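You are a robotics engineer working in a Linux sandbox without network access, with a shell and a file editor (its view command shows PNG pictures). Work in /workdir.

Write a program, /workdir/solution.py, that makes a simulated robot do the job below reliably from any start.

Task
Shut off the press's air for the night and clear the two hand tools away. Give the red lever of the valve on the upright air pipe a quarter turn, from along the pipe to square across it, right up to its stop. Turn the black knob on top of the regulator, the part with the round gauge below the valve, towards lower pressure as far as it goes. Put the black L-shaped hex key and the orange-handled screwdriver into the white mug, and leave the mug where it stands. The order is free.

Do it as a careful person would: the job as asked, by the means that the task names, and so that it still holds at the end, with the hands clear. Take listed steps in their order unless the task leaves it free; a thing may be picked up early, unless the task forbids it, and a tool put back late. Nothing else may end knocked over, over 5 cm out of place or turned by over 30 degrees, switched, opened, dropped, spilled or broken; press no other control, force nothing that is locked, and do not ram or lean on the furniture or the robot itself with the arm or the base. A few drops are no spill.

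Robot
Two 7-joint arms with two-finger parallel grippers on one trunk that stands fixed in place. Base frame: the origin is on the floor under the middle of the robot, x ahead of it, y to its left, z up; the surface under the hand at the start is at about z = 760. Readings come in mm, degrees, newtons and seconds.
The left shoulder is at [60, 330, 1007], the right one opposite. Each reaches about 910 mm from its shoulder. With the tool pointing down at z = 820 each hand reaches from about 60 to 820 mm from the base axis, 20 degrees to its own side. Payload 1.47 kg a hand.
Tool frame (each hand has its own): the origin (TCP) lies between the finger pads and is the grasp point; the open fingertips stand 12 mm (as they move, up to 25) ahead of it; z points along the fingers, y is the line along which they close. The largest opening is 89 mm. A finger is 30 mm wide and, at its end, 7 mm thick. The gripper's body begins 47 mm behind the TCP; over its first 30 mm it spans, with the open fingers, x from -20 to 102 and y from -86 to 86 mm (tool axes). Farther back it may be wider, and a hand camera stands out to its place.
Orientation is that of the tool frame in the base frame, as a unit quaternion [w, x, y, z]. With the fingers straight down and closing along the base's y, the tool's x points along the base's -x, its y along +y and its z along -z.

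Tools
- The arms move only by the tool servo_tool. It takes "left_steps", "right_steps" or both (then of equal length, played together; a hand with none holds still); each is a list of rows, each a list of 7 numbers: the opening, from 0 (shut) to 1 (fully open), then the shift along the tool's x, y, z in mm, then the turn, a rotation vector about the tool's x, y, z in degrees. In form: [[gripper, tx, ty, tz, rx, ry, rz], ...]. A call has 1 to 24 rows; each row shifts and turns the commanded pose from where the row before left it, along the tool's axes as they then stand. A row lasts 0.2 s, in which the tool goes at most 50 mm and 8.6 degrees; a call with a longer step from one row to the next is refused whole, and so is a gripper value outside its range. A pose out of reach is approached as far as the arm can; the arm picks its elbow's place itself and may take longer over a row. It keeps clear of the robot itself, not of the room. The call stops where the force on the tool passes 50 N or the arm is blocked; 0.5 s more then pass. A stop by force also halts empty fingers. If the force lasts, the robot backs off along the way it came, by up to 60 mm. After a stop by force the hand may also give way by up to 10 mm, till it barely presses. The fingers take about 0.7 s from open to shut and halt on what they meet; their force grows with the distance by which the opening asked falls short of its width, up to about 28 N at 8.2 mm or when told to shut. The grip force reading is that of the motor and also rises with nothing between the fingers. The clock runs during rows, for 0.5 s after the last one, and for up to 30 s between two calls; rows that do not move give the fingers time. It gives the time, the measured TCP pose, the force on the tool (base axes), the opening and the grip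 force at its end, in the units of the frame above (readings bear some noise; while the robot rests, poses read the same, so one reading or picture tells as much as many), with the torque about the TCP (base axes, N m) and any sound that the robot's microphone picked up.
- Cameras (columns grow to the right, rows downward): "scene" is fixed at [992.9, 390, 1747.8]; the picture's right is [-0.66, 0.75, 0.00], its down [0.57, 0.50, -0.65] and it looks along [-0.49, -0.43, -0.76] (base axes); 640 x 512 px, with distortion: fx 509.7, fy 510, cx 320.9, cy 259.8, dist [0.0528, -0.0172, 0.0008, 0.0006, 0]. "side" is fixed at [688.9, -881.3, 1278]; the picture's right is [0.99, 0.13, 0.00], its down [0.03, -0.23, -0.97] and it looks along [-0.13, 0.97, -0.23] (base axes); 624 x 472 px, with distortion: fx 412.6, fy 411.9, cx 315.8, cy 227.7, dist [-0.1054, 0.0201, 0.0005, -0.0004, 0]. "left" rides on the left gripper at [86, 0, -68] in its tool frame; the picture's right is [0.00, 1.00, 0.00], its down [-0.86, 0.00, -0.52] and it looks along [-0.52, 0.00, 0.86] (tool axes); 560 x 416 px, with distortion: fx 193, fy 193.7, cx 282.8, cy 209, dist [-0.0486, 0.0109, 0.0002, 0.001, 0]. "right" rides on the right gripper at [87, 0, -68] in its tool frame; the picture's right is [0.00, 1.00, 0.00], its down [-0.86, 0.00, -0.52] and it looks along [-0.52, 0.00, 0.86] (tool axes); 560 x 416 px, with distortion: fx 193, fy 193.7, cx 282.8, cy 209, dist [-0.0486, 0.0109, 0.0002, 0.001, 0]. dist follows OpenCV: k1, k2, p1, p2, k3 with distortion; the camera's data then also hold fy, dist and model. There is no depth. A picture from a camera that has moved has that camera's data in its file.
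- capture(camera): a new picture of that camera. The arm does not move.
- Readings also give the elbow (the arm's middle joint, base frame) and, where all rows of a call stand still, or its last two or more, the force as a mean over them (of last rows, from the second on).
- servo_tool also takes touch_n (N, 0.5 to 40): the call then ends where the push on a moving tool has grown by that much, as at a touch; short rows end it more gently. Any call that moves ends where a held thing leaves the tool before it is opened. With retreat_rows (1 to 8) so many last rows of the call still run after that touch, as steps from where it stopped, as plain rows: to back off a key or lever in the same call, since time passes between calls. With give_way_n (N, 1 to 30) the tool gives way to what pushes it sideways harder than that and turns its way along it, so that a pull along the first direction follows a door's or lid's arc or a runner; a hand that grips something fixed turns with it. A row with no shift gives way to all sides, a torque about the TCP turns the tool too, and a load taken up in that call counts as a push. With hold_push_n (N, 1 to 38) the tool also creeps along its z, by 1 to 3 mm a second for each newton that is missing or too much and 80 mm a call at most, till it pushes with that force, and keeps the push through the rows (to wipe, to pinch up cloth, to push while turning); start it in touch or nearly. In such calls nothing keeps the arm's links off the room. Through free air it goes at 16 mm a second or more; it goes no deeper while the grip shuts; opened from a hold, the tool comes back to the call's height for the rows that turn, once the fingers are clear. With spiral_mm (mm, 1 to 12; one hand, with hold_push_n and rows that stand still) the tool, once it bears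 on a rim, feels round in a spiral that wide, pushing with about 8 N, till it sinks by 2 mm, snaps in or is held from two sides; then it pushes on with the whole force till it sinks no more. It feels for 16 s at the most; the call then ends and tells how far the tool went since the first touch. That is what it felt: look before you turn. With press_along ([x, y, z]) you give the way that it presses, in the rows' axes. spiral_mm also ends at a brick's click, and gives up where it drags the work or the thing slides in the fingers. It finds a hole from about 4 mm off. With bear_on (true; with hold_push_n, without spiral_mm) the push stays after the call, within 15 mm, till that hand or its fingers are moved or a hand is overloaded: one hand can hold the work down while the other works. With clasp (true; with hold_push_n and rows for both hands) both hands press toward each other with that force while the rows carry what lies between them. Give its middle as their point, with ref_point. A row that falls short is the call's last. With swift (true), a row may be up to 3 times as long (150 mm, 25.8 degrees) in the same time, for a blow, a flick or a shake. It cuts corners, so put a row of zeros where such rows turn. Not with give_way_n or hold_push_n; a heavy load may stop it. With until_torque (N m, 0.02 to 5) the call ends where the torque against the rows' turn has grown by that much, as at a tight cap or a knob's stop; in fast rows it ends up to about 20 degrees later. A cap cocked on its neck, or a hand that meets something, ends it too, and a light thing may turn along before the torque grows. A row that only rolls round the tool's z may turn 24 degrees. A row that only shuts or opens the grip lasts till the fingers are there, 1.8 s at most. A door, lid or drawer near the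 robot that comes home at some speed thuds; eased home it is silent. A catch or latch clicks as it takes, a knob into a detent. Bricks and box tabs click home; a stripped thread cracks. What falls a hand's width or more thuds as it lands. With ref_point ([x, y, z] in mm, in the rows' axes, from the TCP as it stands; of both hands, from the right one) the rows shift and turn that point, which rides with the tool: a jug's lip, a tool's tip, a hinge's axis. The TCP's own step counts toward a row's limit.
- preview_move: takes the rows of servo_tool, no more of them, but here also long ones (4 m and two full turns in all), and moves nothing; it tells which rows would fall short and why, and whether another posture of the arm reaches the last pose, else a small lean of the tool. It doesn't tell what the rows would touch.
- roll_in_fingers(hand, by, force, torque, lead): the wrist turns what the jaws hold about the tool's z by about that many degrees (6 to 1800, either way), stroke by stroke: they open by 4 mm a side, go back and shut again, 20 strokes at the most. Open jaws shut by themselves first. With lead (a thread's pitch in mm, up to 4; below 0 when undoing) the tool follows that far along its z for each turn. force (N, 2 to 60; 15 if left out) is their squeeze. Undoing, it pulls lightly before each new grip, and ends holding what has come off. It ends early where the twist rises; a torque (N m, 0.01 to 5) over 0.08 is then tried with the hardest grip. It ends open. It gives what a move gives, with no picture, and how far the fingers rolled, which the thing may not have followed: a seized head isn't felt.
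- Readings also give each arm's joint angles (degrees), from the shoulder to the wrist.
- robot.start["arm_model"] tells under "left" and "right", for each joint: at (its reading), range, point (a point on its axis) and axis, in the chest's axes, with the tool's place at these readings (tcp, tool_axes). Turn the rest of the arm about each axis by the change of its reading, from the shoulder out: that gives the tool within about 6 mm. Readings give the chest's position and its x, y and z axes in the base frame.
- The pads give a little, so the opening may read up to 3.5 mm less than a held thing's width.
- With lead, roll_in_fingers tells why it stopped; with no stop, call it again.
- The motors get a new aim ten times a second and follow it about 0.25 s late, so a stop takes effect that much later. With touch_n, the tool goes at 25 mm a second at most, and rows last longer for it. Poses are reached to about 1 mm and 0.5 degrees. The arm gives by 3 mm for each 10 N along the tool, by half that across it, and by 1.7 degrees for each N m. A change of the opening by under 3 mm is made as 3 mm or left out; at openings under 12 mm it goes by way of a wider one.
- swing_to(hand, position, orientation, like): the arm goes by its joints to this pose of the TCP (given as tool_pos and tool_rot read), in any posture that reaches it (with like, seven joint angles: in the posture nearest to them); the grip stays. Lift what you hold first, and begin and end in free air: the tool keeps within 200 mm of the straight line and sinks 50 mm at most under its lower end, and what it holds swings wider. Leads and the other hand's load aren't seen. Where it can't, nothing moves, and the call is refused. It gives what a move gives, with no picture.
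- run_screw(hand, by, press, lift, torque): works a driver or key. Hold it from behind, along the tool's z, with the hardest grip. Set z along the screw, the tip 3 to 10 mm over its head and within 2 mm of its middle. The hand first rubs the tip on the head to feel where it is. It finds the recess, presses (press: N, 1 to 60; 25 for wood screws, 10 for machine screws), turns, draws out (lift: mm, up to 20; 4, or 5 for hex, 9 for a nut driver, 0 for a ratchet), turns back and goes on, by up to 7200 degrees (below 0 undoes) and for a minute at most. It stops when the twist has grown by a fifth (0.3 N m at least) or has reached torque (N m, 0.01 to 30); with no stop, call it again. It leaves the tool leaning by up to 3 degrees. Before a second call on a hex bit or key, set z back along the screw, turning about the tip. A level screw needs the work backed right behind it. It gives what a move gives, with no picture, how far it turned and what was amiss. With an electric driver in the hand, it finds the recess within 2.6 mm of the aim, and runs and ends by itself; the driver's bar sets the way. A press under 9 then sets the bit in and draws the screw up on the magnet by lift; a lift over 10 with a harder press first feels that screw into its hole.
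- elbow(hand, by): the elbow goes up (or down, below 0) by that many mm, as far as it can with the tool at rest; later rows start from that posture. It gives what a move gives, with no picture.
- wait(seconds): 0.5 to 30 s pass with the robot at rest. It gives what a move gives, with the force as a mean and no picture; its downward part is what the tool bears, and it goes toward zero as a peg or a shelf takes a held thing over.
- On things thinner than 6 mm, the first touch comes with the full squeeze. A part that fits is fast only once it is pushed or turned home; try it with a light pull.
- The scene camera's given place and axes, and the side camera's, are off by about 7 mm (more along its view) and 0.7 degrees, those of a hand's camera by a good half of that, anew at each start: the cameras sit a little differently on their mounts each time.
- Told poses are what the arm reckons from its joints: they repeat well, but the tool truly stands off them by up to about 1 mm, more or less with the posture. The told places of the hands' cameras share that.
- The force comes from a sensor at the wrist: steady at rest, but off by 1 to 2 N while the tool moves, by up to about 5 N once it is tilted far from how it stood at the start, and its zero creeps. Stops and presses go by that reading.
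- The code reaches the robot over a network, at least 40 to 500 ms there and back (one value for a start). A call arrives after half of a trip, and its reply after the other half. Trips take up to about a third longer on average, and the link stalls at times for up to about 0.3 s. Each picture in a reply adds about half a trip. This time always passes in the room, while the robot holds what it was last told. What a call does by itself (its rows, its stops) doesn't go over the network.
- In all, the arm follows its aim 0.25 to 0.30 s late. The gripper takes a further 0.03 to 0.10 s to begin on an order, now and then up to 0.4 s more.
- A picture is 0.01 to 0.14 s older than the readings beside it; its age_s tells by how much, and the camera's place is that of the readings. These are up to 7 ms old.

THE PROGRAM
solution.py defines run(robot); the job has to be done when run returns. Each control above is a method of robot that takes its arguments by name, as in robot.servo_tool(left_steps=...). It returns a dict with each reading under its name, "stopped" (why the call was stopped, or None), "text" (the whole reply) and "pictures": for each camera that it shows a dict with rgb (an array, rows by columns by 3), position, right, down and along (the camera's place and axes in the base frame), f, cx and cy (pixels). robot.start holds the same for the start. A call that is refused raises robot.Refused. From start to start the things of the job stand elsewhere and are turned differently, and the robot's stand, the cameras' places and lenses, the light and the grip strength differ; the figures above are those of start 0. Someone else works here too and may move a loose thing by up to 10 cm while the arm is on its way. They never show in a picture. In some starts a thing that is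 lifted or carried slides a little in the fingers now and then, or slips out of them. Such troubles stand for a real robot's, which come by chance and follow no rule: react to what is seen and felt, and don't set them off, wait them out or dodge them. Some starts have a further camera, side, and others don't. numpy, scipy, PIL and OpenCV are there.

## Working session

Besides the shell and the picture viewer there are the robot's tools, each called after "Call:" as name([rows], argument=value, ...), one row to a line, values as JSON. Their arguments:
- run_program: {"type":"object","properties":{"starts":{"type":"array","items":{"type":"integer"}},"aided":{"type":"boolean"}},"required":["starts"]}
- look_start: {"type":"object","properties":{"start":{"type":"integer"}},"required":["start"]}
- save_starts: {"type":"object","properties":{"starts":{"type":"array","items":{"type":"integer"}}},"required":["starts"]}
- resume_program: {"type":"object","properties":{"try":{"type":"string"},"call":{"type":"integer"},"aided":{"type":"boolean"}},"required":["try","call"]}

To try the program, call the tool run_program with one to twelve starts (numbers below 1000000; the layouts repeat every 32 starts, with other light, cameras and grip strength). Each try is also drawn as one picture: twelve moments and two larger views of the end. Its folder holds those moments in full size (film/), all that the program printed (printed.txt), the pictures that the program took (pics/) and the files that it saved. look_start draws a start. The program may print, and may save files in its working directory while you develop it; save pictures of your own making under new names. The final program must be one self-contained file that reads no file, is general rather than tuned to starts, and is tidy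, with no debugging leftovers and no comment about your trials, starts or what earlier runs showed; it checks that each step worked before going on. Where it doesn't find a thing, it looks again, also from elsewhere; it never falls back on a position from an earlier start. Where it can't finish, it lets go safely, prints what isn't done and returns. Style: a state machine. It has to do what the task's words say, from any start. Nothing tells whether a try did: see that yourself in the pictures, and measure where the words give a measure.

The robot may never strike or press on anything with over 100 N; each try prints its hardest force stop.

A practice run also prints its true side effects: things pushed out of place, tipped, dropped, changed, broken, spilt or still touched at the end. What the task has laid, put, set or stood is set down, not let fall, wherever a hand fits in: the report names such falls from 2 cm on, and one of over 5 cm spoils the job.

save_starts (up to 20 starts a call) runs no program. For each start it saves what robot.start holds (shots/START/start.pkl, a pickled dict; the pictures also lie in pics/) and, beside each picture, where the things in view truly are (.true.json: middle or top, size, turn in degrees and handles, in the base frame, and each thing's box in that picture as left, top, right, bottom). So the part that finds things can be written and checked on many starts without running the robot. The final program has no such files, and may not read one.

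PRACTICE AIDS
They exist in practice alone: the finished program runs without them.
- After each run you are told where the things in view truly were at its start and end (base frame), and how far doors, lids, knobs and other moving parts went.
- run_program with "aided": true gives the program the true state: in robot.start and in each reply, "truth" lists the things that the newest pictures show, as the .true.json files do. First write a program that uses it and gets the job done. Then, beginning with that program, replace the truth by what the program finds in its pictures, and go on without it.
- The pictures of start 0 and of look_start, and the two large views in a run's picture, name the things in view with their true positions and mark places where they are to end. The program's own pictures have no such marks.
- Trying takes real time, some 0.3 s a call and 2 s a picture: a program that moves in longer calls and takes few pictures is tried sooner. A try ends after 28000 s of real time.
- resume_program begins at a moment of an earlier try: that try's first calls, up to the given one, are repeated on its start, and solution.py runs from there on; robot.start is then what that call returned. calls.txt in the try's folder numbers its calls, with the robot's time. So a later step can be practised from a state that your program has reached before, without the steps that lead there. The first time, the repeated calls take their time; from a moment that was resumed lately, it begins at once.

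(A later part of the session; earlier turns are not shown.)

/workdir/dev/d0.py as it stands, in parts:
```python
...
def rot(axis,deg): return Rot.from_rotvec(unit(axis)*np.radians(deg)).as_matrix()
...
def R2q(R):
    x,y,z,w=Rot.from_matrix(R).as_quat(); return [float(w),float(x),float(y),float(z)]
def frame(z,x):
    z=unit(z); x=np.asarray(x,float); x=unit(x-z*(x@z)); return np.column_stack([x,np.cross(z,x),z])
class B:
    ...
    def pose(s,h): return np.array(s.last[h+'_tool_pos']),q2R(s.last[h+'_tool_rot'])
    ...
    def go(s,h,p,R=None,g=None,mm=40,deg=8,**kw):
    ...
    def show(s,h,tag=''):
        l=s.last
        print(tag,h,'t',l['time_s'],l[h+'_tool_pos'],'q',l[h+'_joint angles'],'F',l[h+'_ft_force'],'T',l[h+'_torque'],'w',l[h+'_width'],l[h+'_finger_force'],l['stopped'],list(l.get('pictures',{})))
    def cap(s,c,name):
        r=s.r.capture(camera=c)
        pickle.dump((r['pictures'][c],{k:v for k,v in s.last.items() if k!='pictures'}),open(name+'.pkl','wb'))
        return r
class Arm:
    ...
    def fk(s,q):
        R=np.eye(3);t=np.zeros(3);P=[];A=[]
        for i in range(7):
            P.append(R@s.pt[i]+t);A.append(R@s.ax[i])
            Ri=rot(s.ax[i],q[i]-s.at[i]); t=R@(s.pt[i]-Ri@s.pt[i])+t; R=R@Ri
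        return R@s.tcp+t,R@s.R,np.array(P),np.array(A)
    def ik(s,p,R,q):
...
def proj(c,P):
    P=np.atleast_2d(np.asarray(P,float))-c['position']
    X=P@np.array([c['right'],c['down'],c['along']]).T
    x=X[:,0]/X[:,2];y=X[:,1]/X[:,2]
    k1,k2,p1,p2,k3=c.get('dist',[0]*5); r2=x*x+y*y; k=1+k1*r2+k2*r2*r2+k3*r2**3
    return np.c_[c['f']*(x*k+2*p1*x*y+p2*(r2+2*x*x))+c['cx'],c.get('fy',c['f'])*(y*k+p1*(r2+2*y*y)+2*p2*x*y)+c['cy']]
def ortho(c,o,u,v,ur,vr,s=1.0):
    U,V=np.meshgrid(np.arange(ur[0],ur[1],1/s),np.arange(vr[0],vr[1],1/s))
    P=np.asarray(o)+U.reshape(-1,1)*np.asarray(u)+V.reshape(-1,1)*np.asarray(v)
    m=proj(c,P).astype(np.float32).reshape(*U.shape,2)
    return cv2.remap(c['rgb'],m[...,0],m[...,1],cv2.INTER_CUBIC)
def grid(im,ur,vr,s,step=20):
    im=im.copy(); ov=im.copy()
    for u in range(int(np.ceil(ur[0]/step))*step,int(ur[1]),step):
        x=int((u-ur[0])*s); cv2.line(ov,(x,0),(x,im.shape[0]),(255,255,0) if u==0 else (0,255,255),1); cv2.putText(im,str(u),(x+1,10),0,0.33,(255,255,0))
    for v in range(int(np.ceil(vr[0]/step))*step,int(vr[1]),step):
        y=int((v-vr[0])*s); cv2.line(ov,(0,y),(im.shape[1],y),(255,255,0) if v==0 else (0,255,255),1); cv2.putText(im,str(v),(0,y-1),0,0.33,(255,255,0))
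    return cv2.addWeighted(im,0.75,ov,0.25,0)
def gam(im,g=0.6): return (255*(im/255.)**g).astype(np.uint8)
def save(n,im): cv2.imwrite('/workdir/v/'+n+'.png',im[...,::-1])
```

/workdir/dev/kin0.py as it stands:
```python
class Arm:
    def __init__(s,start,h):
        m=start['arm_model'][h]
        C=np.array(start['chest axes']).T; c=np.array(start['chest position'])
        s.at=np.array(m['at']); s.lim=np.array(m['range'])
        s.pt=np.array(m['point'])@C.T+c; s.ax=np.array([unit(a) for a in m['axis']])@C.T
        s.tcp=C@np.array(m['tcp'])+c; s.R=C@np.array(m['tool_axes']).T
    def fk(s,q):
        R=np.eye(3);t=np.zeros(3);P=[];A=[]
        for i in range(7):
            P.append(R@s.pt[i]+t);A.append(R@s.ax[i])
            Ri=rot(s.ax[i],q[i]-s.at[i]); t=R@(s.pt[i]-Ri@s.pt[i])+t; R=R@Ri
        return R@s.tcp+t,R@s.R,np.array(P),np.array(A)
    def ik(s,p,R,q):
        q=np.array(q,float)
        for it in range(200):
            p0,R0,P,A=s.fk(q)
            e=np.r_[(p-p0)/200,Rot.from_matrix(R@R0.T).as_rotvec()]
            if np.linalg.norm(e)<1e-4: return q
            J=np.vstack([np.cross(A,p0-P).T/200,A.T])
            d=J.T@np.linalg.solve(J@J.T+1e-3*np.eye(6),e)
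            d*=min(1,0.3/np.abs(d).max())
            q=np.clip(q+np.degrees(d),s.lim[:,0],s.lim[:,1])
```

Call:
run_program(starts=[0])

```text
start 0: the program ran to its end; ended at 168 s after 115 calls; force stops 0; side effects: none; picture: runs/005_start0/film.png
truly, at the start (base frame, mm): red air valve middle [821.0, 50.0, 1179.0], turned to 0.0 degrees (shut 90.0, open 0.0); pressure knob middle [850.0, -45.0, 971.0], turned to 200.0 degrees (shut 0.0, open 320.0); hex key middle [715.0, 158.0, 762.0], turned -12.0 degrees; mug middle [473.0, 50.0, 807.0], turned 166.0 degrees; cross screwdriver middle [581.0, -139.0, 775.0], turned 55.0 degrees
truly, at the end (base frame, mm): red air valve middle [821.0, 50.0, 1179.0], turned to 0.0 degrees (shut 90.0, open 0.0); pressure knob middle [850.0, -45.0, 971.0], turned to 200.0 degrees (shut 0.0, open 320.0); hex key middle [715.0, 158.0, 762.0], turned -12.0 degrees; mug middle [473.0, 50.0, 807.0], turned 166.0 degrees; cross screwdriver middle [581.0, -139.0, 775.0], turned 55.0 degrees
truly, parts that move: red air valve turns from 90 (shut) to 0 (open) degrees: 0 at the start, 0 to 0 on the way, 0 at the end; pressure knob turns from 0 (shut) to 320 (open) degrees: 200 at the start, 200 to 200 on the way, 200 at the end; gauge needle turns from 0 (shut) to 270 (open) degrees: 135 at the start, 135 to 135 on the way, 135 at the end
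92.4, 127.0, 26.2, 143.5, -33.6] None 96.1
ok [-157.   -0.  156.  101.   48.   69.    7.] [-137.9, -0.5, 136.9, 100.7, 48.1, 69.0, 7.3] None 99.2
ok [-108.  -14.   36.   73.   70.   86.  -23.] [-102.8, -13.5, 32.9, 73.5, 68.3, 84.5, -22.7] None 102.9
ok [-97. -27.  42.  83. 116.  90.  -4.] [-90.7, -24.7, 40.3, 82.5, 112.1, 86.1, -4.6] None 105.3
ok [-78. -29.   9.  38.  44. 153.  -9.] [-75.0, -29.4, 9.9, 39.3, 41.0, 151.9, -8.5] None 108.3
refused [-23.  31.  52.  34.  86. 123. -58.] [ 345.  156. 1536.] it found no way there; nothing moved
ok [-72. -16.   4.  95.  -8. 123.  14.] [-70.5, -15.9, 2.6, 95.3, -8.4, 123.3, 14.6] None 111.2
ok [-83. -28.  47.  74. -63. 145.  46.] [-83.4, -28.0, 47.3, 74.1, -62.9, 145.4, 45.8] None 113.9
ok [-23.  -5. -20.  28. -24. 137.  78.] [-29.5, -5.5, -15.2, 29.3, -22.0, 136.2, 77.3] None 116.7
ok [ -9.   4. -41.  38. -53. 142.  47.] [-30.1, 4.2, -15.9, 37.0, -56.8, 143.1, 48.0] None 119.0
ok [-29.  -1. -14.  40. -69. 145.  14.] [-28.5, -0.6, -15.1, 39.3, -68.6, 145.4, 13.0] None 121.2
ok [ -5.  39.  58.  62. -42. 149.  89.] [-6.4, 40.2, 60.4, 61.8, -43.2, 149.2, 90.3] None 124.5
ok [-30.  42.  95.  51. -22.  76. 108.] [-29.6, 41.2, 94.0, 50.7, -21.3, 76.1, 107.5] None 127.5
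ok [-25.  34.  94.  34.   5.  47. 114.] [-22.9, 33.2, 89.9, 31.8, 8.2, 47.8, 113.3] None 130.4
ok [-76.  41.  95.  53. 123.   8.  84.] [-75.6, 41.2, 95.6, 53.4, 123.4, 8.0, 84.0] None 134.4
ok [-80.  19. 129.  76. 124. -78.  69.] [-78.3, 19.8, 128.5, 75.9, 122.2, -78.8, 69.8] None 137.6
ok [-51.   5.  84.  80. 148. -44.  53.] [-50.5, 4.8, 83.0, 80.4, 148.7, -43.8, 53.1] None 140.9
ok [-120.   15.  149.   85.  111.    1.   -6.] [-113.4, 16.0, 144.6, 84.6, 110.5, -1.5, -8.2] None 143.6
ok [-75.  -5.  85. 109. 134. -29. -25.] [-70.5, -3.3, 82.0, 109.3, 129.9, -30.5, -21.7] None 146.6
ok [-43.  -4.  65. 109. 104. -10. -27.] [-44.2, -3.7, 65.7, 108.4, 104.2, -10.1, -27.7] None 148.7
ok [ 54.  -7. -18.  97.  88. -31.  78.] [52.0, -6.7, -16.3, 96.9, 87.9, -30.6, 77.5] None 152.2
ok [ 30.  -4.  -8. 105. 157. -18. -22.] [42.8, -4.2, -18.4, 106.1, 149.5, -18.3, -14.5] None 155.7
ok [ 86. -17. -57. 126. 157.  13.  29.] [82.3, -15.3, -53.8, 126.3, 154.9, 14.2, 32.3] None 158.3
ok [ 94. -54. -35. 140. 101. -33.  67.] [90.7, -52.4, -34.1, 139.3, 103.8, -30.0, 64.5] None 160.9
ok [ 86. -57.   7. 132.  87. -31.  37.] [87.9, -57.1, 6.4, 132.3, 86.4, -32.0, 36.4] None 164.0
ok [ 75. -27. -37. 119. 134. -61.  98.] [72.1, -25.8, -35.2, 118.6, 136.0, -59.7, 96.5] None 167.5
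```

```bash
cd /workdir; d=$(ls -d runs/* | tail -1); cat $d/printed.txt | cut -c1-160 | head -40; grep -c refused $d/printed.txt
```

```text
ok [  7. -22.   4. 126.  -5.  50.  13.] [6.9, -22.0, 4.3, 126.4, -4.5, 49.6, 13.3] None 3.8
ok [ -2.  10.   0. 103.   2.  36.  -3.] [1.6, 10.1, -3.8, 103.1, 3.0, 35.9, -3.7] None 6.8
ok [ 51.  28. -14.  94. -66.  69. 116.] [51.5, 27.7, -14.5, 94.4, -65.9, 69.2, 115.7] None 11.4
ok [ -51.   12.   17.  131.  110.   59. -146.] [-50.2, 11.9, 16.0, 131.5, 110.3, 59.2, -146.5] None 18.1
ok [-53.  -4.  16. 108. 111. 135. -86.] [-50.7, -4.2, 13.1, 108.3, 111.1, 135.1, -86.1] None 21.1
ok [  86.  -35.  -69.   56.    0.   30. -152.] [87.4, -36.5, -68.2, 55.5, -3.6, 30.4, -150.3] None 24.0
ok [ 112.  -42.  -90.   71.  -32.   86. -129.] [111.8, -42.3, -89.1, 71.2, -33.1, 86.1, -128.5] None 26.6
ok [ 117.   15. -128.   89.  -45.  109. -129.] [111.3, 18.2, -125.5, 89.2, -42.1, 106.6, -130.8] None 29.4
ok [  71.    2.  -89.   54. -128.  132.  -86.] [68.4, 4.8, -90.9, 53.4, -122.1, 130.1, -84.1] None 32.5
ok [ 24.  12. -43.  50. -97. 115. -80.] [24.9, 12.3, -43.9, 50.3, -96.9, 114.9, -79.9] None 35.0
ok [ 17.  -2. -17.  53.  -1.  71. -58.] [27.7, -1.8, -28.1, 51.9, -1.6, 71.9, -58.2] None 38.4
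ok [ -41.   -9.  -14.   90.   15.  104. -132.] [-41.0, -8.7, -14.0, 90.3, 15.3, 104.2, -131.8] None 41.4
ok [ -42.   -6.   29.   94.   64.   84. -110.] [-37.7, -5.6, 25.1, 94.0, 63.0, 83.6, -110.3] None 44.7
ok [ -55.    1.   24.   88.   23.   73. -157.] [-44.0, 0.6, 13.2, 88.6, 23.4, 73.1, -156.8] None 47.9
ok [-101.    1.   75.   99.   55.  109.  -53.] [-76.7, 0.9, 50.7, 99.1, 55.2, 110.0, -53.0] None 52.3
ok [-71.  32.  47.  83.  74.  86. -87.] [-70.2, 32.1, 47.3, 81.9, 73.5, 86.2, -87.0] None 54.5
ok [ -95.  -25.   53.   44.   67.  144. -118.] [-89.9, -23.5, 54.6, 44.8, 61.6, 141.5, -117.2] None 57.1
refused [ -77.  -54.    1.   87.   79.  146. -120.] [ 223.  144. 1393.] it found no way there; nothing moved
ok [-76. -12.  41.  80.  41.  83. -66.] [-72.1, -10.8, 38.3, 80.4, 39.5, 82.5, -65.8] None 60.3
refused [-88.   1.  65. 122. -69. 152.  10.] [ 172.  568. 1223.] it found no way there; nothing moved
ok [-79. -20.  35.  63.  -2.  57. -23.] [-78.4, -19.8, 35.1, 62.5, -3.0, 56.9, -22.8] None 63.0
ok [-83. -20.  33.  46.   8.  92. -77.] [-83.6, -20.2, 33.1, 45.7, 8.6, 92.1, -77.1] None 65.6
ok [ -73.   -4.   18.   47.   41.  162. -128.] [-69.9, -3.7, 15.3, 47.0, 40.5, 161.7, -127.2] None 68.6
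ok [-87.  -8.   3.  67.   9. 144. -95.] [-83.4, -8.2, -0.3, 67.0, 8.5, 144.1, -93.8] None 70.7
ok [-93.  -3.  33.  80.  24. 136. -53.] [-80.5, -2.4, 21.4, 79.8, 23.3, 135.9, -52.2] None 73.3
ok [-68. -25.  30.  61. -50.  91. -35.] [-67.4, -24.5, 30.8, 60.3, -50.5, 91.7, -35.1] None 76.3
refused [-123.   -8.  155.   74. -113.   81. -128.] [ 591.  208. 1539.] it found no way there; nothing moved
ok [-83. -12.  60.  29. -33. 138.  70.] [-83.8, -11.7, 61.4, 28.9, -32.6, 138.0, 70.1] None 80.2
refused [-110.   15.   80.   47.   50.   91.  101.] [ 461.  503. 1539.] it found no way there; nothing moved
refused [-127.  -20.   86.   77.  -80.  134.  139.] [ 196.  559. 1446.] it found no way there; nothing moved
ok [-81.  -8.  86.  57. -19. 152. 154.] [-82.9, -12.3, 81.0, 57.8, -17.2, 150.1, 147.6] None 83.9
ok [-108.   18.   88.   93.   23.  157.  119.] [-106.6, 14.5, 84.9, 92.9, 21.7, 158.0, 113.7] None 86.2
ok [-102.   22.   96.   86.  -14.  147.   93.] [-102.8, 19.0, 93.6, 86.5, -14.3, 146.8, 88.7] None 88.5
ok [-115.   -9.   66.   89.    4.  144.   78.] [-113.2, -8.0, 65.1, 88.9, 4.2, 144.2, 78.5] None 90.7
ok [-156.  -40.   49.  126.   35.  158.    1.] [-151.7, -37.1, 47.0, 127.0, 36.3, 155.8, 5.9] None 93.7
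ok [-152.   -3.   95.  127.   26.  143.  -32.] [-149.7, -3.5, 92.4, 127.0, 26.2, 143.5, -33.6] None 96.1
ok [-157.   -0.  156.  101.   48.   69.    7.] [-137.9, -0.5, 136.9, 100.7, 48.1, 69.0, 7.3] None 99.2
ok [-108.  -14.   36.   73.   70.   86.  -23.] [-102.8, -13.5, 32.9, 73.5, 68.3, 84.5, -22.7] None 102.9
ok [-97. -27.  42.  83. 116.  90.  -4.] [-90.7, -24.7, 40.3, 82.5, 112.1, 86.1, -4.6] None 105.3
ok [-78. -29.   9.  38.  44. 153.  -9.] [-75.0, -29.4, 9.9, 39.3, 41.0, 151.9, -8.5] None 108.3
6
```

```bash
cd /workdir; cat > dev/t.py <<'E'
from d0 import *
s=pickle.load(open('shots/0/start.pkl','rb')); a=Arm(s,'left')
D=[pickle.load(open(f'runs/005_start0/c{i}.pkl','rb')) for i in range(50)]
I=np.array([d[0]['rgb'] for d in D]).astype(np.float32)
save('h2',np.vstack([np.hstack(I[k*3:k*3+3]) for k in range(2)]).astype(np.uint8))
g=I.mean(3); bg=np.percentile(g,12,axis=0)
M=(g>bg*1.25+12)
M=np.array([cv2.morphologyEx(m.astype(np.uint8),cv2.MORPH_CLOSE,np.ones((3,3))) for m in M])
def T(q):
    R=np.eye(3);t=np.zeros(3);out=[]
    for i in range(7):
        Ri=rot(a.ax[i],q[i]-a.at[i]); t=R@(a.pt[i]-Ri@a.pt[i])+t; R=R@Ri; out.append((R,t))
    return out
T0=T(np.zeros(7))
xs=np.arange(-180,140,5.);ys=np.arange(-140,140,5.)
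rows=[]
for k,(z0,z1) in enumerate([(-120,120),(-100,260),(120,400),(200,540),(420,740),(540,780)]):
    zs=np.arange(z0,z1,5.)
    X,Y,Z=np.meshgrid(xs,ys,zs,indexing='ij'); P=np.c_[X.ravel()+60,Y.ravel()+330,Z.ravel()+1007]
    Pl=(P-T0[k][1])@T0[k][0]
    hit=np.zeros(len(P));n=np.zeros(len(P))
    for (c,l),m in zip(D,M):
        R,t=T(l['left_joint angles'])[k]; uv=np.round(proj(c,Pl@R.T+t)).astype(int)
        ok=(uv[:,0]>=0)&(uv[:,0]<560)&(uv[:,1]>=0)&(uv[:,1]<416)
        uv=np.clip(uv,0,[559,415]); ok&=(bg[uv[:,1],uv[:,0]]<120)&~((uv[:,1]>235)&((abs(uv[:,0]-283)>72)|(uv[:,1]>360)))
        hit+=ok*m[uv[:,1],uv[:,0]]; n+=ok
    V=(hit/np.maximum(n,1)).reshape(X.shape)*(n.reshape(X.shape)>10)
    np.save(f'dev/V{k}.npy',V)
    f=lambda A,ur:grid(np.repeat(cv2.resize((np.clip((A.T-0.6)/0.4,0,1)**2*255).astype(np.uint8),None,fx=5,fy=5,interpolation=0)[...,None],3,2),ur,(z0,z1),1,40)
    im=np.hstack([f(V.max(1),(-180,140)),f(V.max(0),(-140,140))]); im=np.vstack([im,np.zeros((380-im.shape[0],600,3),np.uint8)])
    rows.append(im)
save('h',np.vstack([np.hstack(rows[:3]),np.hstack(rows[3:])]))
E
python3 dev/t.py
```

```text
(no output)
```

View /workdir/v/h.png

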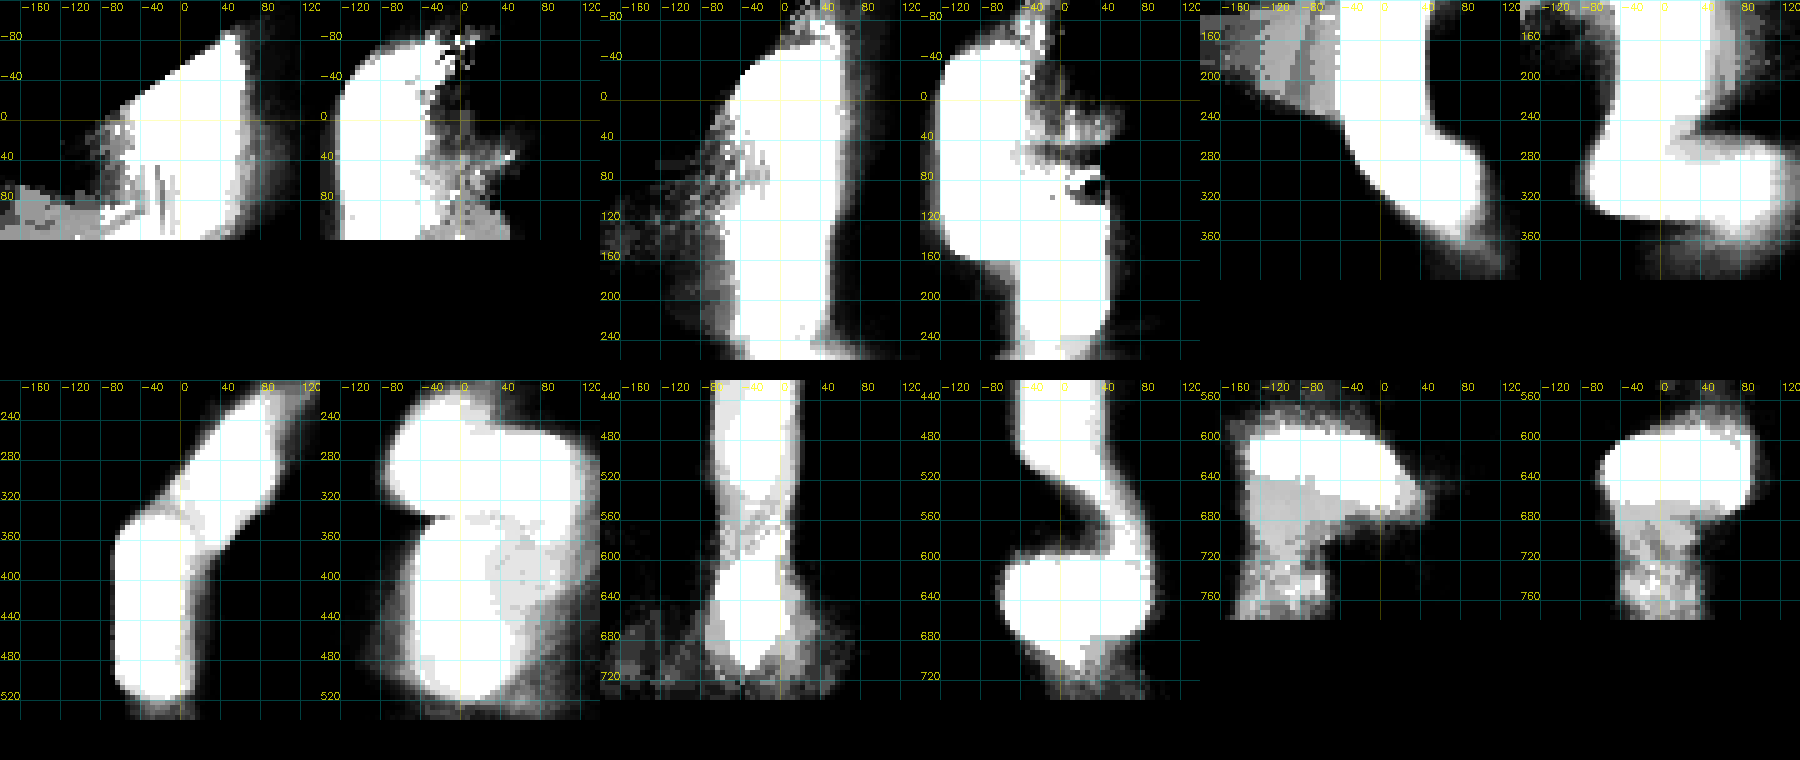

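View /workdir/v/h2.png

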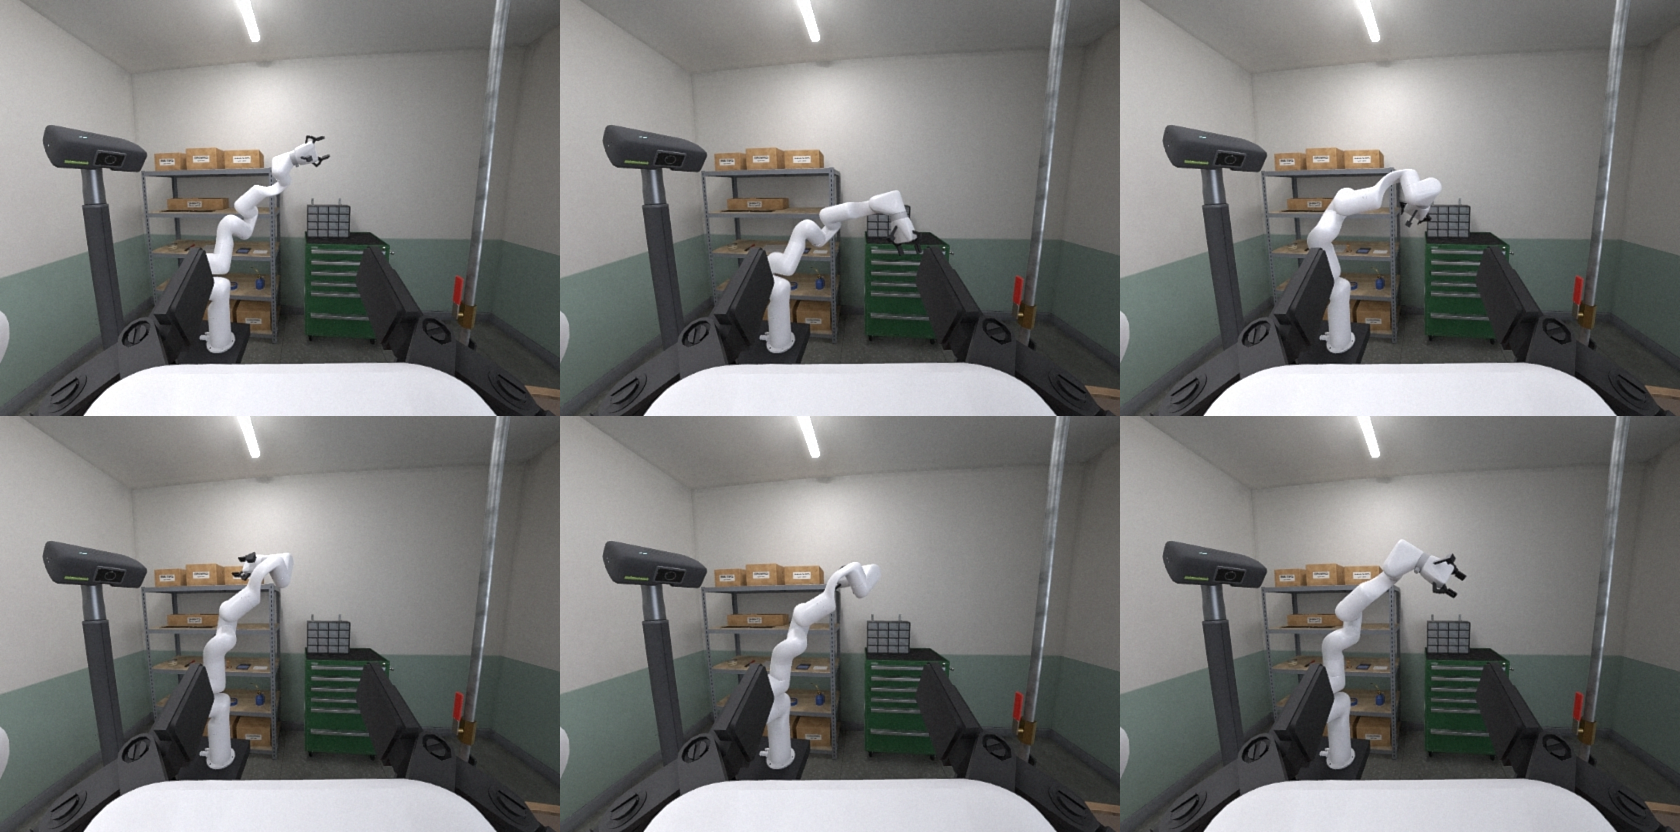

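```bash
cd /workdir; cat > dev/t.py <<'E'
from d0 import *
s=pickle.load(open('shots/0/start.pkl','rb'))
S=[(1,0,-78,0,52),(1,0,-78,55,50),(1,0,-75,110,52),(1,0,-35,130,50),(1,0,0,150,48),(1,0,0,195,48),(2,0,0,230,47),(2,25,-15,270,50),(2,52,-28,293,52),
(3,52,30,293,48),(3,52,70,293,47),(3,15,65,340,47),(3,-25,45,375,47),(3,-25,0,385,50),(3,-25,0,430,47),(4,-25,0,475,47),(4,-25,25,515,38),(4,-25,55,555,33),(4,-25,65,595,32),(4,-25,55,635,42),
(5,-25,-15,635,47),(5,-25,20,635,45),(5,-65,-10,640,50),(5,-101,0,620,42),(5,-101,0,665,45),(5,-101,0,705,40)]
def T(a,q):
    R=np.eye(3);t=np.zeros(3);out=[]
    for i in range(7):
        Ri=rot(a.ax[i],q[i]-a.at[i]); t=R@(a.pt[i]-Ri@a.pt[i])+t; R=R@Ri; out.append((R,t))
    return out
ims=[]
for f in ['003_start0/a5t','003_start0/a5s','004_start0/g9','004_start0/g10']:
    c,l=pickle.load(open(f'runs/{f}.pkl','rb')); im=c['rgb'].copy()
    for h in('left','right'):
        a=Arm(s,h);T0=T(a,np.zeros(7));Tq=T(a,l[h+'_joint angles'])
        for k,x,y,z,r in S:
            P=Tq[k][0]@(T0[k][0].T@(a.pt[0]+[x,y,z]-T0[k][1]))+Tq[k][1]
            u=proj(c,P)[0]; cv2.circle(im,(int(u[0]),int(u[1])),int(r*c['f']/((P-c['position'])@c['along'])),(255,0,0) if h=='left' else (0,255,0),1)
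    ims.append(im[:472,:624])
save('h2',np.vstack([np.hstack(ims[:2]),np.hstack(ims[2:])]))
ims=[]
for f in ['005_start0/env0','005_start0/env1']:
    c,l=pickle.load(open(f'runs/{f}.pkl','rb'))
    ur=(-750,200);vr=(-700,250)
    ims.append(grid(gam(ortho(c,[850,50,760],[0,1,0],[1,0,0],ur,vr,0.9),0.75),ur,vr,0.9,50))
r2=[]
for f,z in [('003_start0/a4',0),('003_start0/a7',0),('003_start0/a2',-29)]:
    c,l=pickle.load(open(f'runs/{f}.pkl','rb'))
    ur=(-100,185);vr=(-1260,-760) 
    r2.append(grid(gam(ortho(c,[850+z,50,0],[0,-1,0],[0,0,-1],ur,vr,2),0.75),ur,vr,2,20))
save('h',np.vstack([np.hstack(ims),np.hstack(r2)]))
E
python3 dev/t.py
```

```text
(no output)
```

View /workdir/v/h.png

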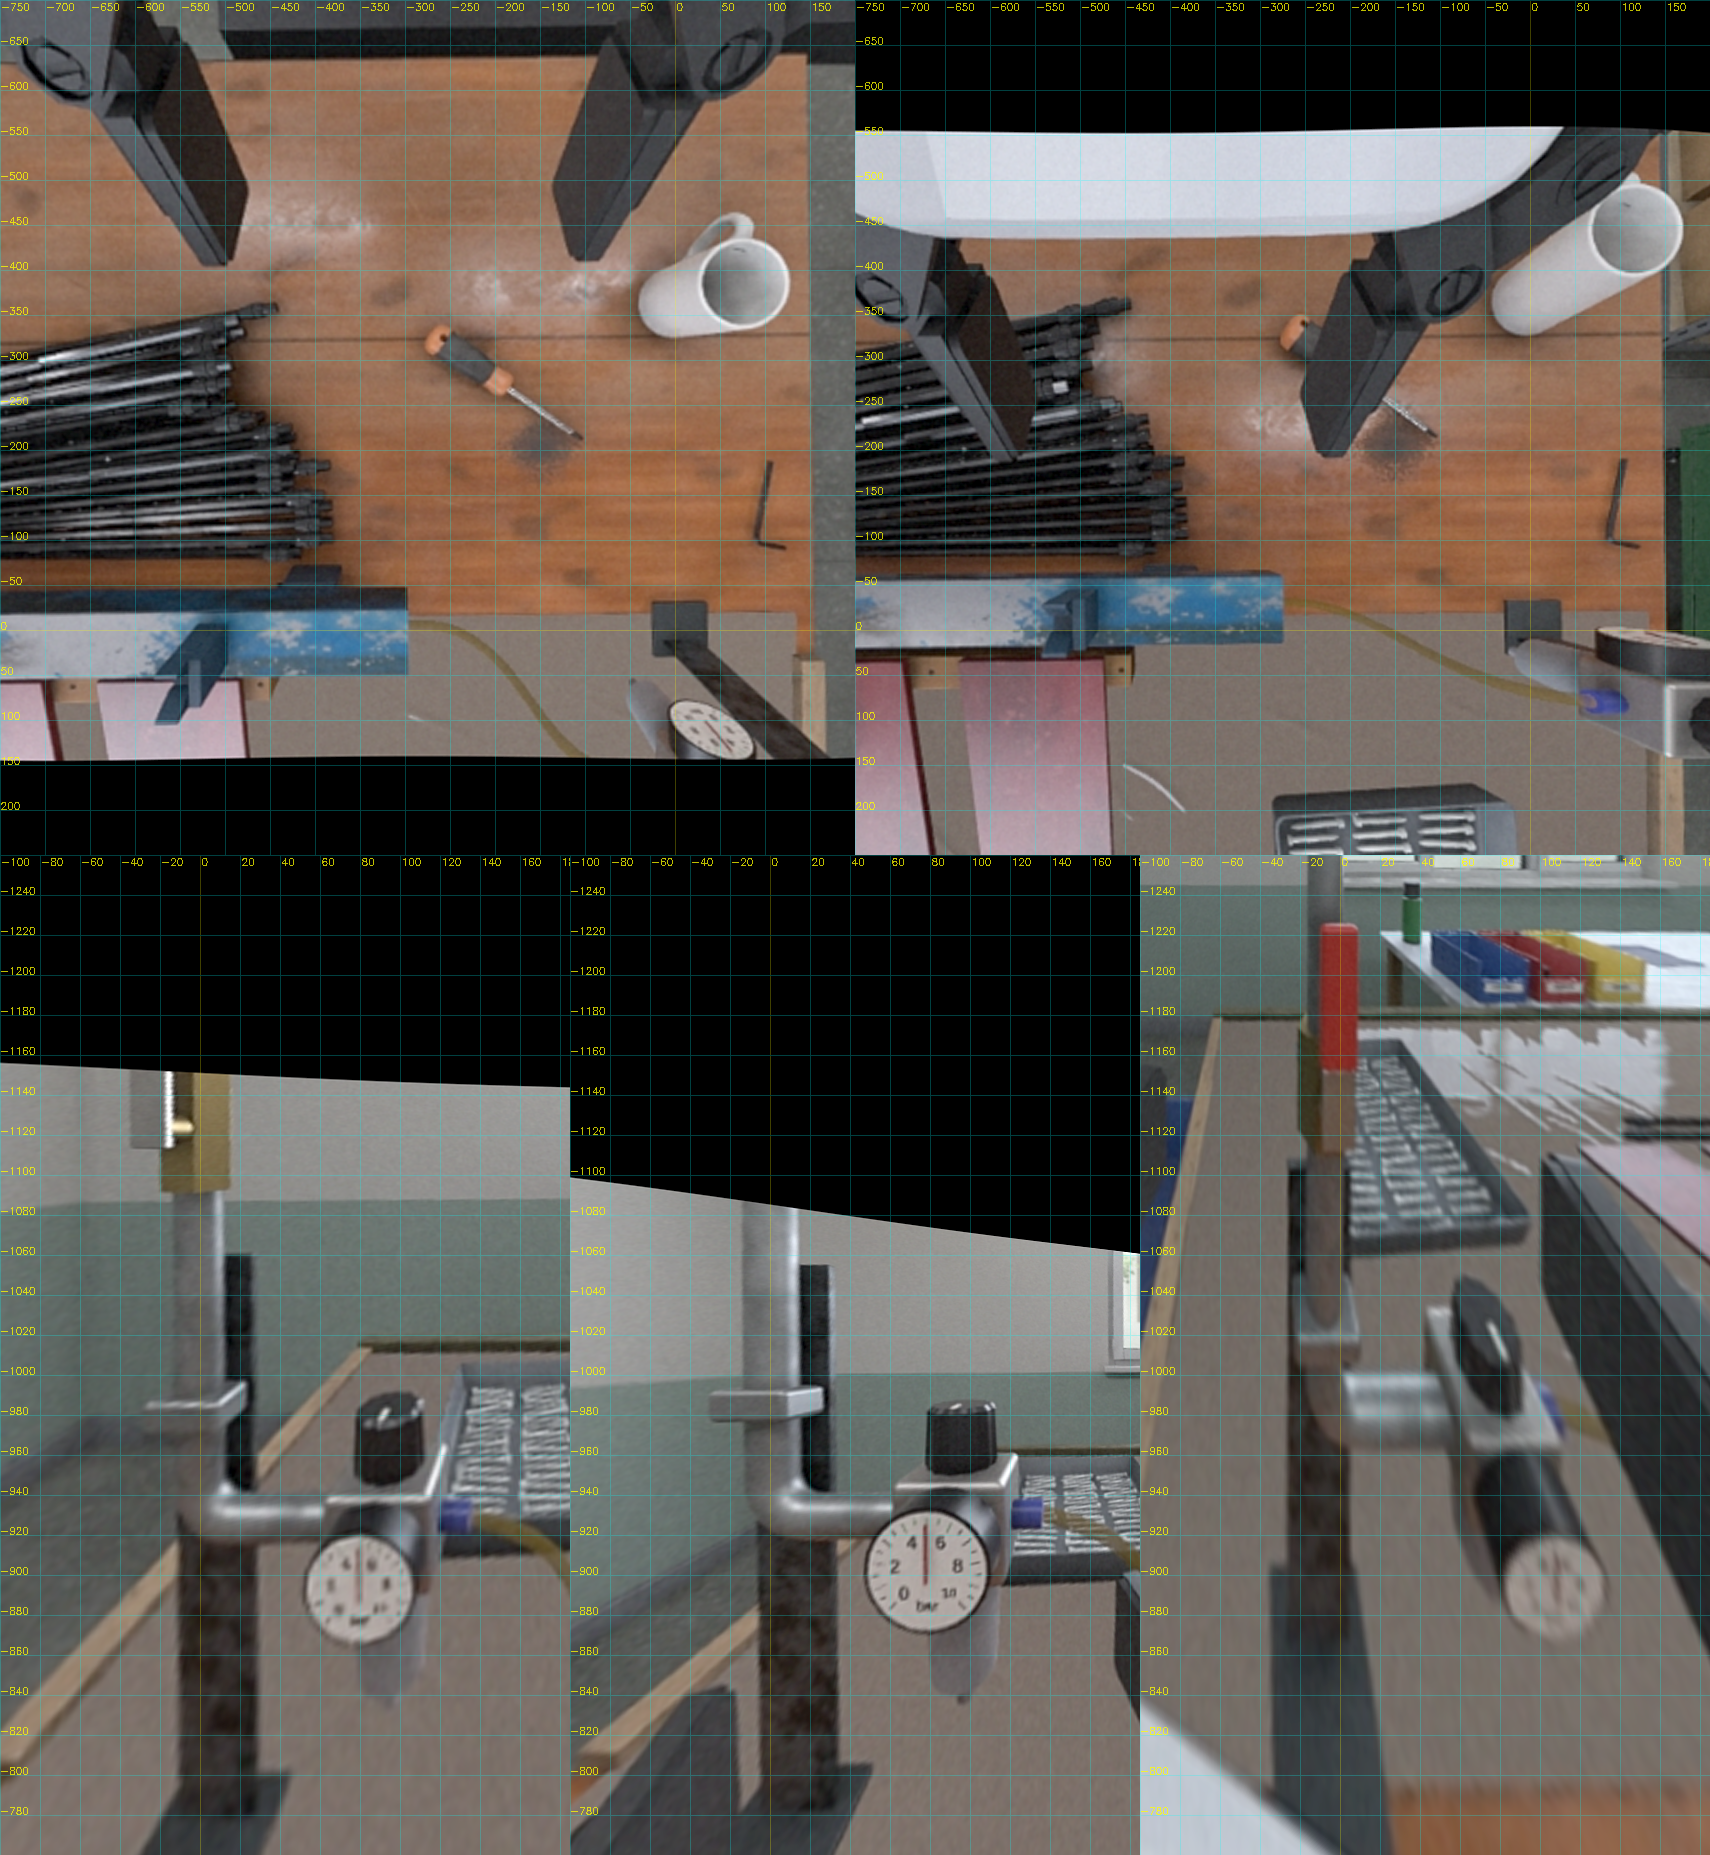

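View /workdir/v/h2.png

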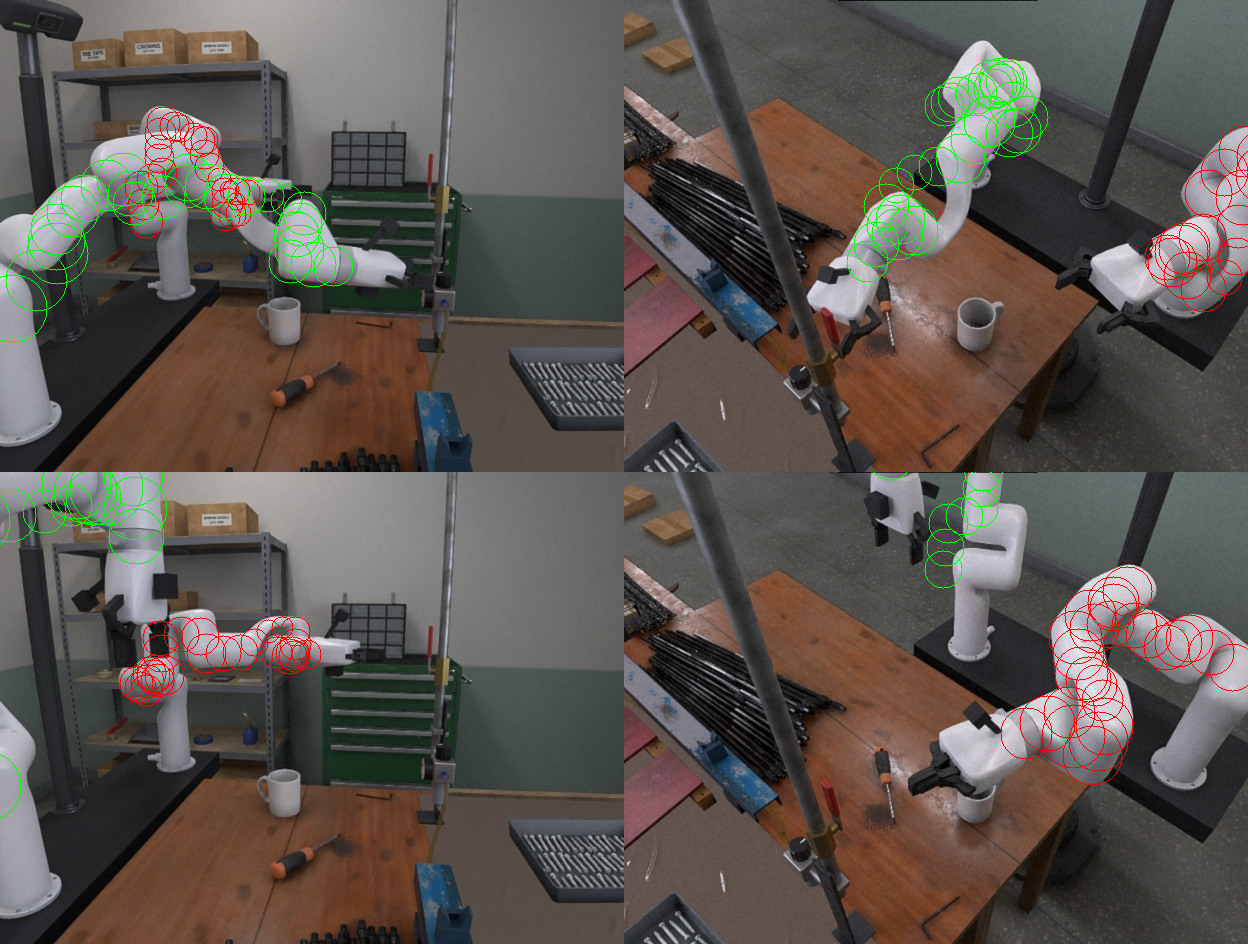

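```bash
cd /workdir; cat > dev/t.py <<'E'
from d0 import *
import re
np.set_printoptions(precision=0,suppress=True,linewidth=160)
s=pickle.load(open('shots/0/start.pkl','rb')); A={h:Arm(s,h) for h in('left','right')}
def sim(a,q0,q1,W):
    p0,R0,_,_=a.fk(q0);p1,R1,_,_=a.fk(q1); rv=Rot.from_matrix(R0.T@R1).as_rotvec(); q=np.array(q0,float)
    for t in np.linspace(0,1,41)[1:]:
        p=p0+(p1-p0)*t;R=R0@Rot.from_rotvec(rv*t).as_matrix()
        for it in range(6):
            pp,RR,P,Ax=a.fk(q)
            e=np.r_[(p-pp)/200,Rot.from_matrix(R@RR.T).as_rotvec()]
            J=np.vstack([np.cross(Ax,pp-P).T/200,Ax.T])
            d=W*(J.T@np.linalg.solve((J*W)@J.T+1e-4*np.eye(6),e))
            q=np.clip(q+np.degrees(d),a.lim[:,0],a.lim[:,1])
    return q
for run in('003','004'):
    Q={h:s[h+'_joint angles'] for h in A}
    for l in open(f'runs/{run}_start0/printed.txt'):
        m=re.match(r'(go|sw \S+) (\w+) t .* q (\[.*?\])',l)
        if not m: continue
        h=m[2];q=eval(m[3])
        if m[1]=='go' and np.abs(np.subtract(q,Q[h])).max()>12:
            print(h,np.array(Q[h]),np.array(q),'err',sim(A[h],Q[h],q,np.ones(7))-q)
        Q[h]=q
E
python3 dev/t.py
cat > dev/e4.py <<'E'
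def run(robot):
    b=B(robot); A={h:Arm(robot.start,h) for h in('left','right')}
    J=lambda h:b.last[h+'_joint angles']
    def sw(h,p,R,q):
        q=A[h].ik(np.array(p,float),R,q)
        try:
            b.last=b.r.swing_to(hand=h,position=[float(x) for x in p],orientation=R2q(R),like=[float(x) for x in q]); 
            b.show(h,'sw %s'%np.round(q)); return True
        except b.r.Refused as e: print('refused',np.round(q),np.round(p),e)
    # knob with the right arm
    K=np.array([850,-45,977.])
    def kp(yaw,pitch=12,back=0):
        z=rot([0,0,1],yaw)@rot([0,1,0],pitch)@[1,0,0]; return K-z*(12+back),frame(z,[0,0,1])
    sw('right',*kp(0,back=100),[20,50,0,70,0,0,0])
    b.go('right',*kp(0,back=50),g=0.55); b.cap('right','k0')
    for k in range(6):
        b.go('right',*kp(0),mm=15); 
        b.last=robot.servo_tool(right_steps=[[0,0,0,0,0,0,0]]); b.show('right','shut'); b.g['right']=0
        if k==0: b.cap('right','k1')
        ax=b.pose('right')[1].T@[0,0,1]
        for j in range(3):
            b.last=robot.servo_tool(right_steps=[[0,0,0,0,*map(float,ax*3)]]*5,ref_point=[0,0,12],until_torque=0.6); b.show('right','turn')
            if b.last['stopped']: break
        st=b.last['stopped']
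        b.last=robot.servo_tool(right_steps=[[0.55,0,0,0,0,0,0]]); b.show('right','open'); b.g['right']=0.55
        b.cap('right',f'k2{k}')
        if st: break
        b.last=robot.servo_tool(right_steps=[[0.55,0,0,0,*map(float,-ax*5)]]*9,ref_point=[0,0,12]); b.show('right','back')
    p,R=b.pose('right'); b.go('right',p-R[:,2]*70,g=1); b.cap('right','k3')
    sw('right',[400,-300,1200],frame([0,0,-1],[1,0,0]),[0,0,0,90,0,90,0])
    # lever with the left arm, fingers shut, pushing with the fingers' back
    P=np.array([821,50,1125.])
    def lp(a,back=0):
        Q=rot([-1,0,0],a); z=rot([0,0,1],-15)@rot([0,1,0],0)@[1,0,0]
        return P+Q@[9-back,-20,75]-z*24,frame(z,Q@[0,0,1])
    sw('left',*lp(-5,100),[20,50,0,70,0,0,0])
    b.go('left',*lp(-5,50),g=0); b.cap('left','l0')
    b.go('left',*lp(-5),mm=15)
    for a in range(0,100,5):
        b.go('left',*lp(a),mm=4)
        if a%30==0: b.cap('left',f'l{a}x')
        if np.linalg.norm(b.last['left_ft_force'])>35 or b.last['stopped']: break
    b.cap('side','ls')
    b.go('left',*lp(80)); b.go('left',*lp(80,70)); b.cap('left','l1')
    for p in ([473,50,1000],[473,50,840],[600,200,1000],[600,200,740]):
        sw('left',p,frame([0,0,-1],[1,0,0]),J('left'))
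E
cat dev/base.py dev/kin0.py dev/e4.py > solution.py
```

```text
left [  48.  -18.   -6.   75.   -2.  123. -139.] [ 88.  -5. -55. 135.  27. -47. -24.] err [-124.  -18.  109.  -15.  148.   62. -141.]
left [ 88.  -5. -55. 135.  27. -47. -24.] [ 60.  29. -48. 105.   3. -35.  19.] err [-0. -0.  0. -0.  0. -0. -0.]
left [ 60.  29. -48. 105.   3. -35.  19.] [ 23.  32. -30.  93. -44. -51.  50.] err [ 2.  1. -2. -0.  0. -1.  1.]
left [ 23.  32. -30.  93. -44. -51.  50.] [ 37. -14. -34. 168. -14. -65.  -2.] err [-0.  0.  0. -0. -0. -0.  0.]
right [  44.   -5.    0.   63.    0.  122. -136.] [  89.   18.  -70.  122.  174.   28. -158.] err [-46. -11.  47.  -0.   2.  -1. -17.]
right [  89.   18.  -70.  122.  174.   28. -158.] [  61.   49.  -53.   87.  166.   23. -130.] err [-3. -2.  4. -0.  1. -1. -5.]
right [  61.   49.  -53.   87.  166.   23. -130.] [ 55.  52. -48.  74. 102.  14. -69.] err [-13.  -7.  24.  -1. -13. -12.  -3.]
right [ 55.  52. -48.  74. 102.  14. -69.] [ -0.  65.  32.  93.  -7. -65. -25.] err [  54.  -20.  -70.   10.  182.  117. -133.]
right [ -0.  65.  32.  93.  -7. -65. -25.] [-15.  17.  40. 144.  12. -44. -17.] err [-1.  0.  2. -0.  1. -0. -1.]
right [-15.  17.  40. 144.  12. -44. -17.] [ -42.   61.   84.  104.  -63.   78. -122.] err [-0.  1.  0. -0. -1.  1.  0.]
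right [ -42.   61.   84.  104.  -63.   78. -122.] [ -15.   57.   84.   93.  -57.   83. -106.] err [ 0. -0. -0.  0.  0. -0. -0.]
right [ -15.   57.   84.   93.  -57.   83. -106.] [ -59.   56.  112.  117.  -50.   91. -115.] err [ 0.  0.  0. -0. -0.  0.  0.]
left [ 37. -14. -34. 168. -14. -65.  -2.] [ 47.  40. -36.  97.  29.  35.  -1.] err [ 2.  1. -2. -0.  2.  1. -1.]
left [  46.    4.   -7.   94.    0.   82. -142.] [  -5.   85.  137.   87.  -86.  137. -175.] err [-14. -18. -19.   1.  21. -21.   0.]
left [  -5.   85.  137.   87.  -86.  137. -175.] [ -6.  84. 136.  86. -84. 136. -95.] err [-0. -0. -1.  0.  1. -1. -0.]
left [-26.  34.  66. 116.  20. -52. -45.] [-78.  24. 102. 145.   9. -53. -30.] err [-0. -0. -0.  0. -0.  0.  1.]
left [-78.  24. 102. 145.   9. -53. -30.] [-25.  32.  64. 116.  20. -52. -42.] err [-1.  1.  2. -0.  0. -0. -2.]
left [  92.   30.  -81.  107.  170.   24. -142.] [ 130.   35. -122.  135.  156.   35. -130.] err [ 3. -3. -3. -0.  1. -1. -4.]
left [ 130.   35. -122.  135.  156.   35. -130.] [  93.   33.  -83.  107.  169.   25. -138.] err [ 0.  1. -1.  0. -1.  0.  2.]
left [  93.   33.  -83.  107.  169.   25. -138.] [ 34.  54. -50.  68. 134.  13. -98.] err [-0. -0.  1. -0.  0. -0. -1.]
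left [ 29.  57. -47.  61. 127.  11. -91.] [ 25.  62. -45.  52. 116.  10. -79.] err [ 0.  0. -0.  0.  0.  0.  0.]
left [ 19.  73. -49.  36. 100.  10. -54.] [ 13.  80. -57.  24.  89.  13. -35.] err [ 0.  0. -0. -0.  0.  0. -0.]
left [  8.  83. -57.  17.  80.  13. -25.] [  70.   19.  -73.  116.  162.   20. -146.] err [  51.  -82.  -15.    8. -128.  -80.   63.]
left [ 11.  78. -41.  25.  74.   9. -35.] [  68.   17.  -70.  115.  165.   19. -150.] err [-11.  -6.  12.  -1.   6.  -1. -11.]
```

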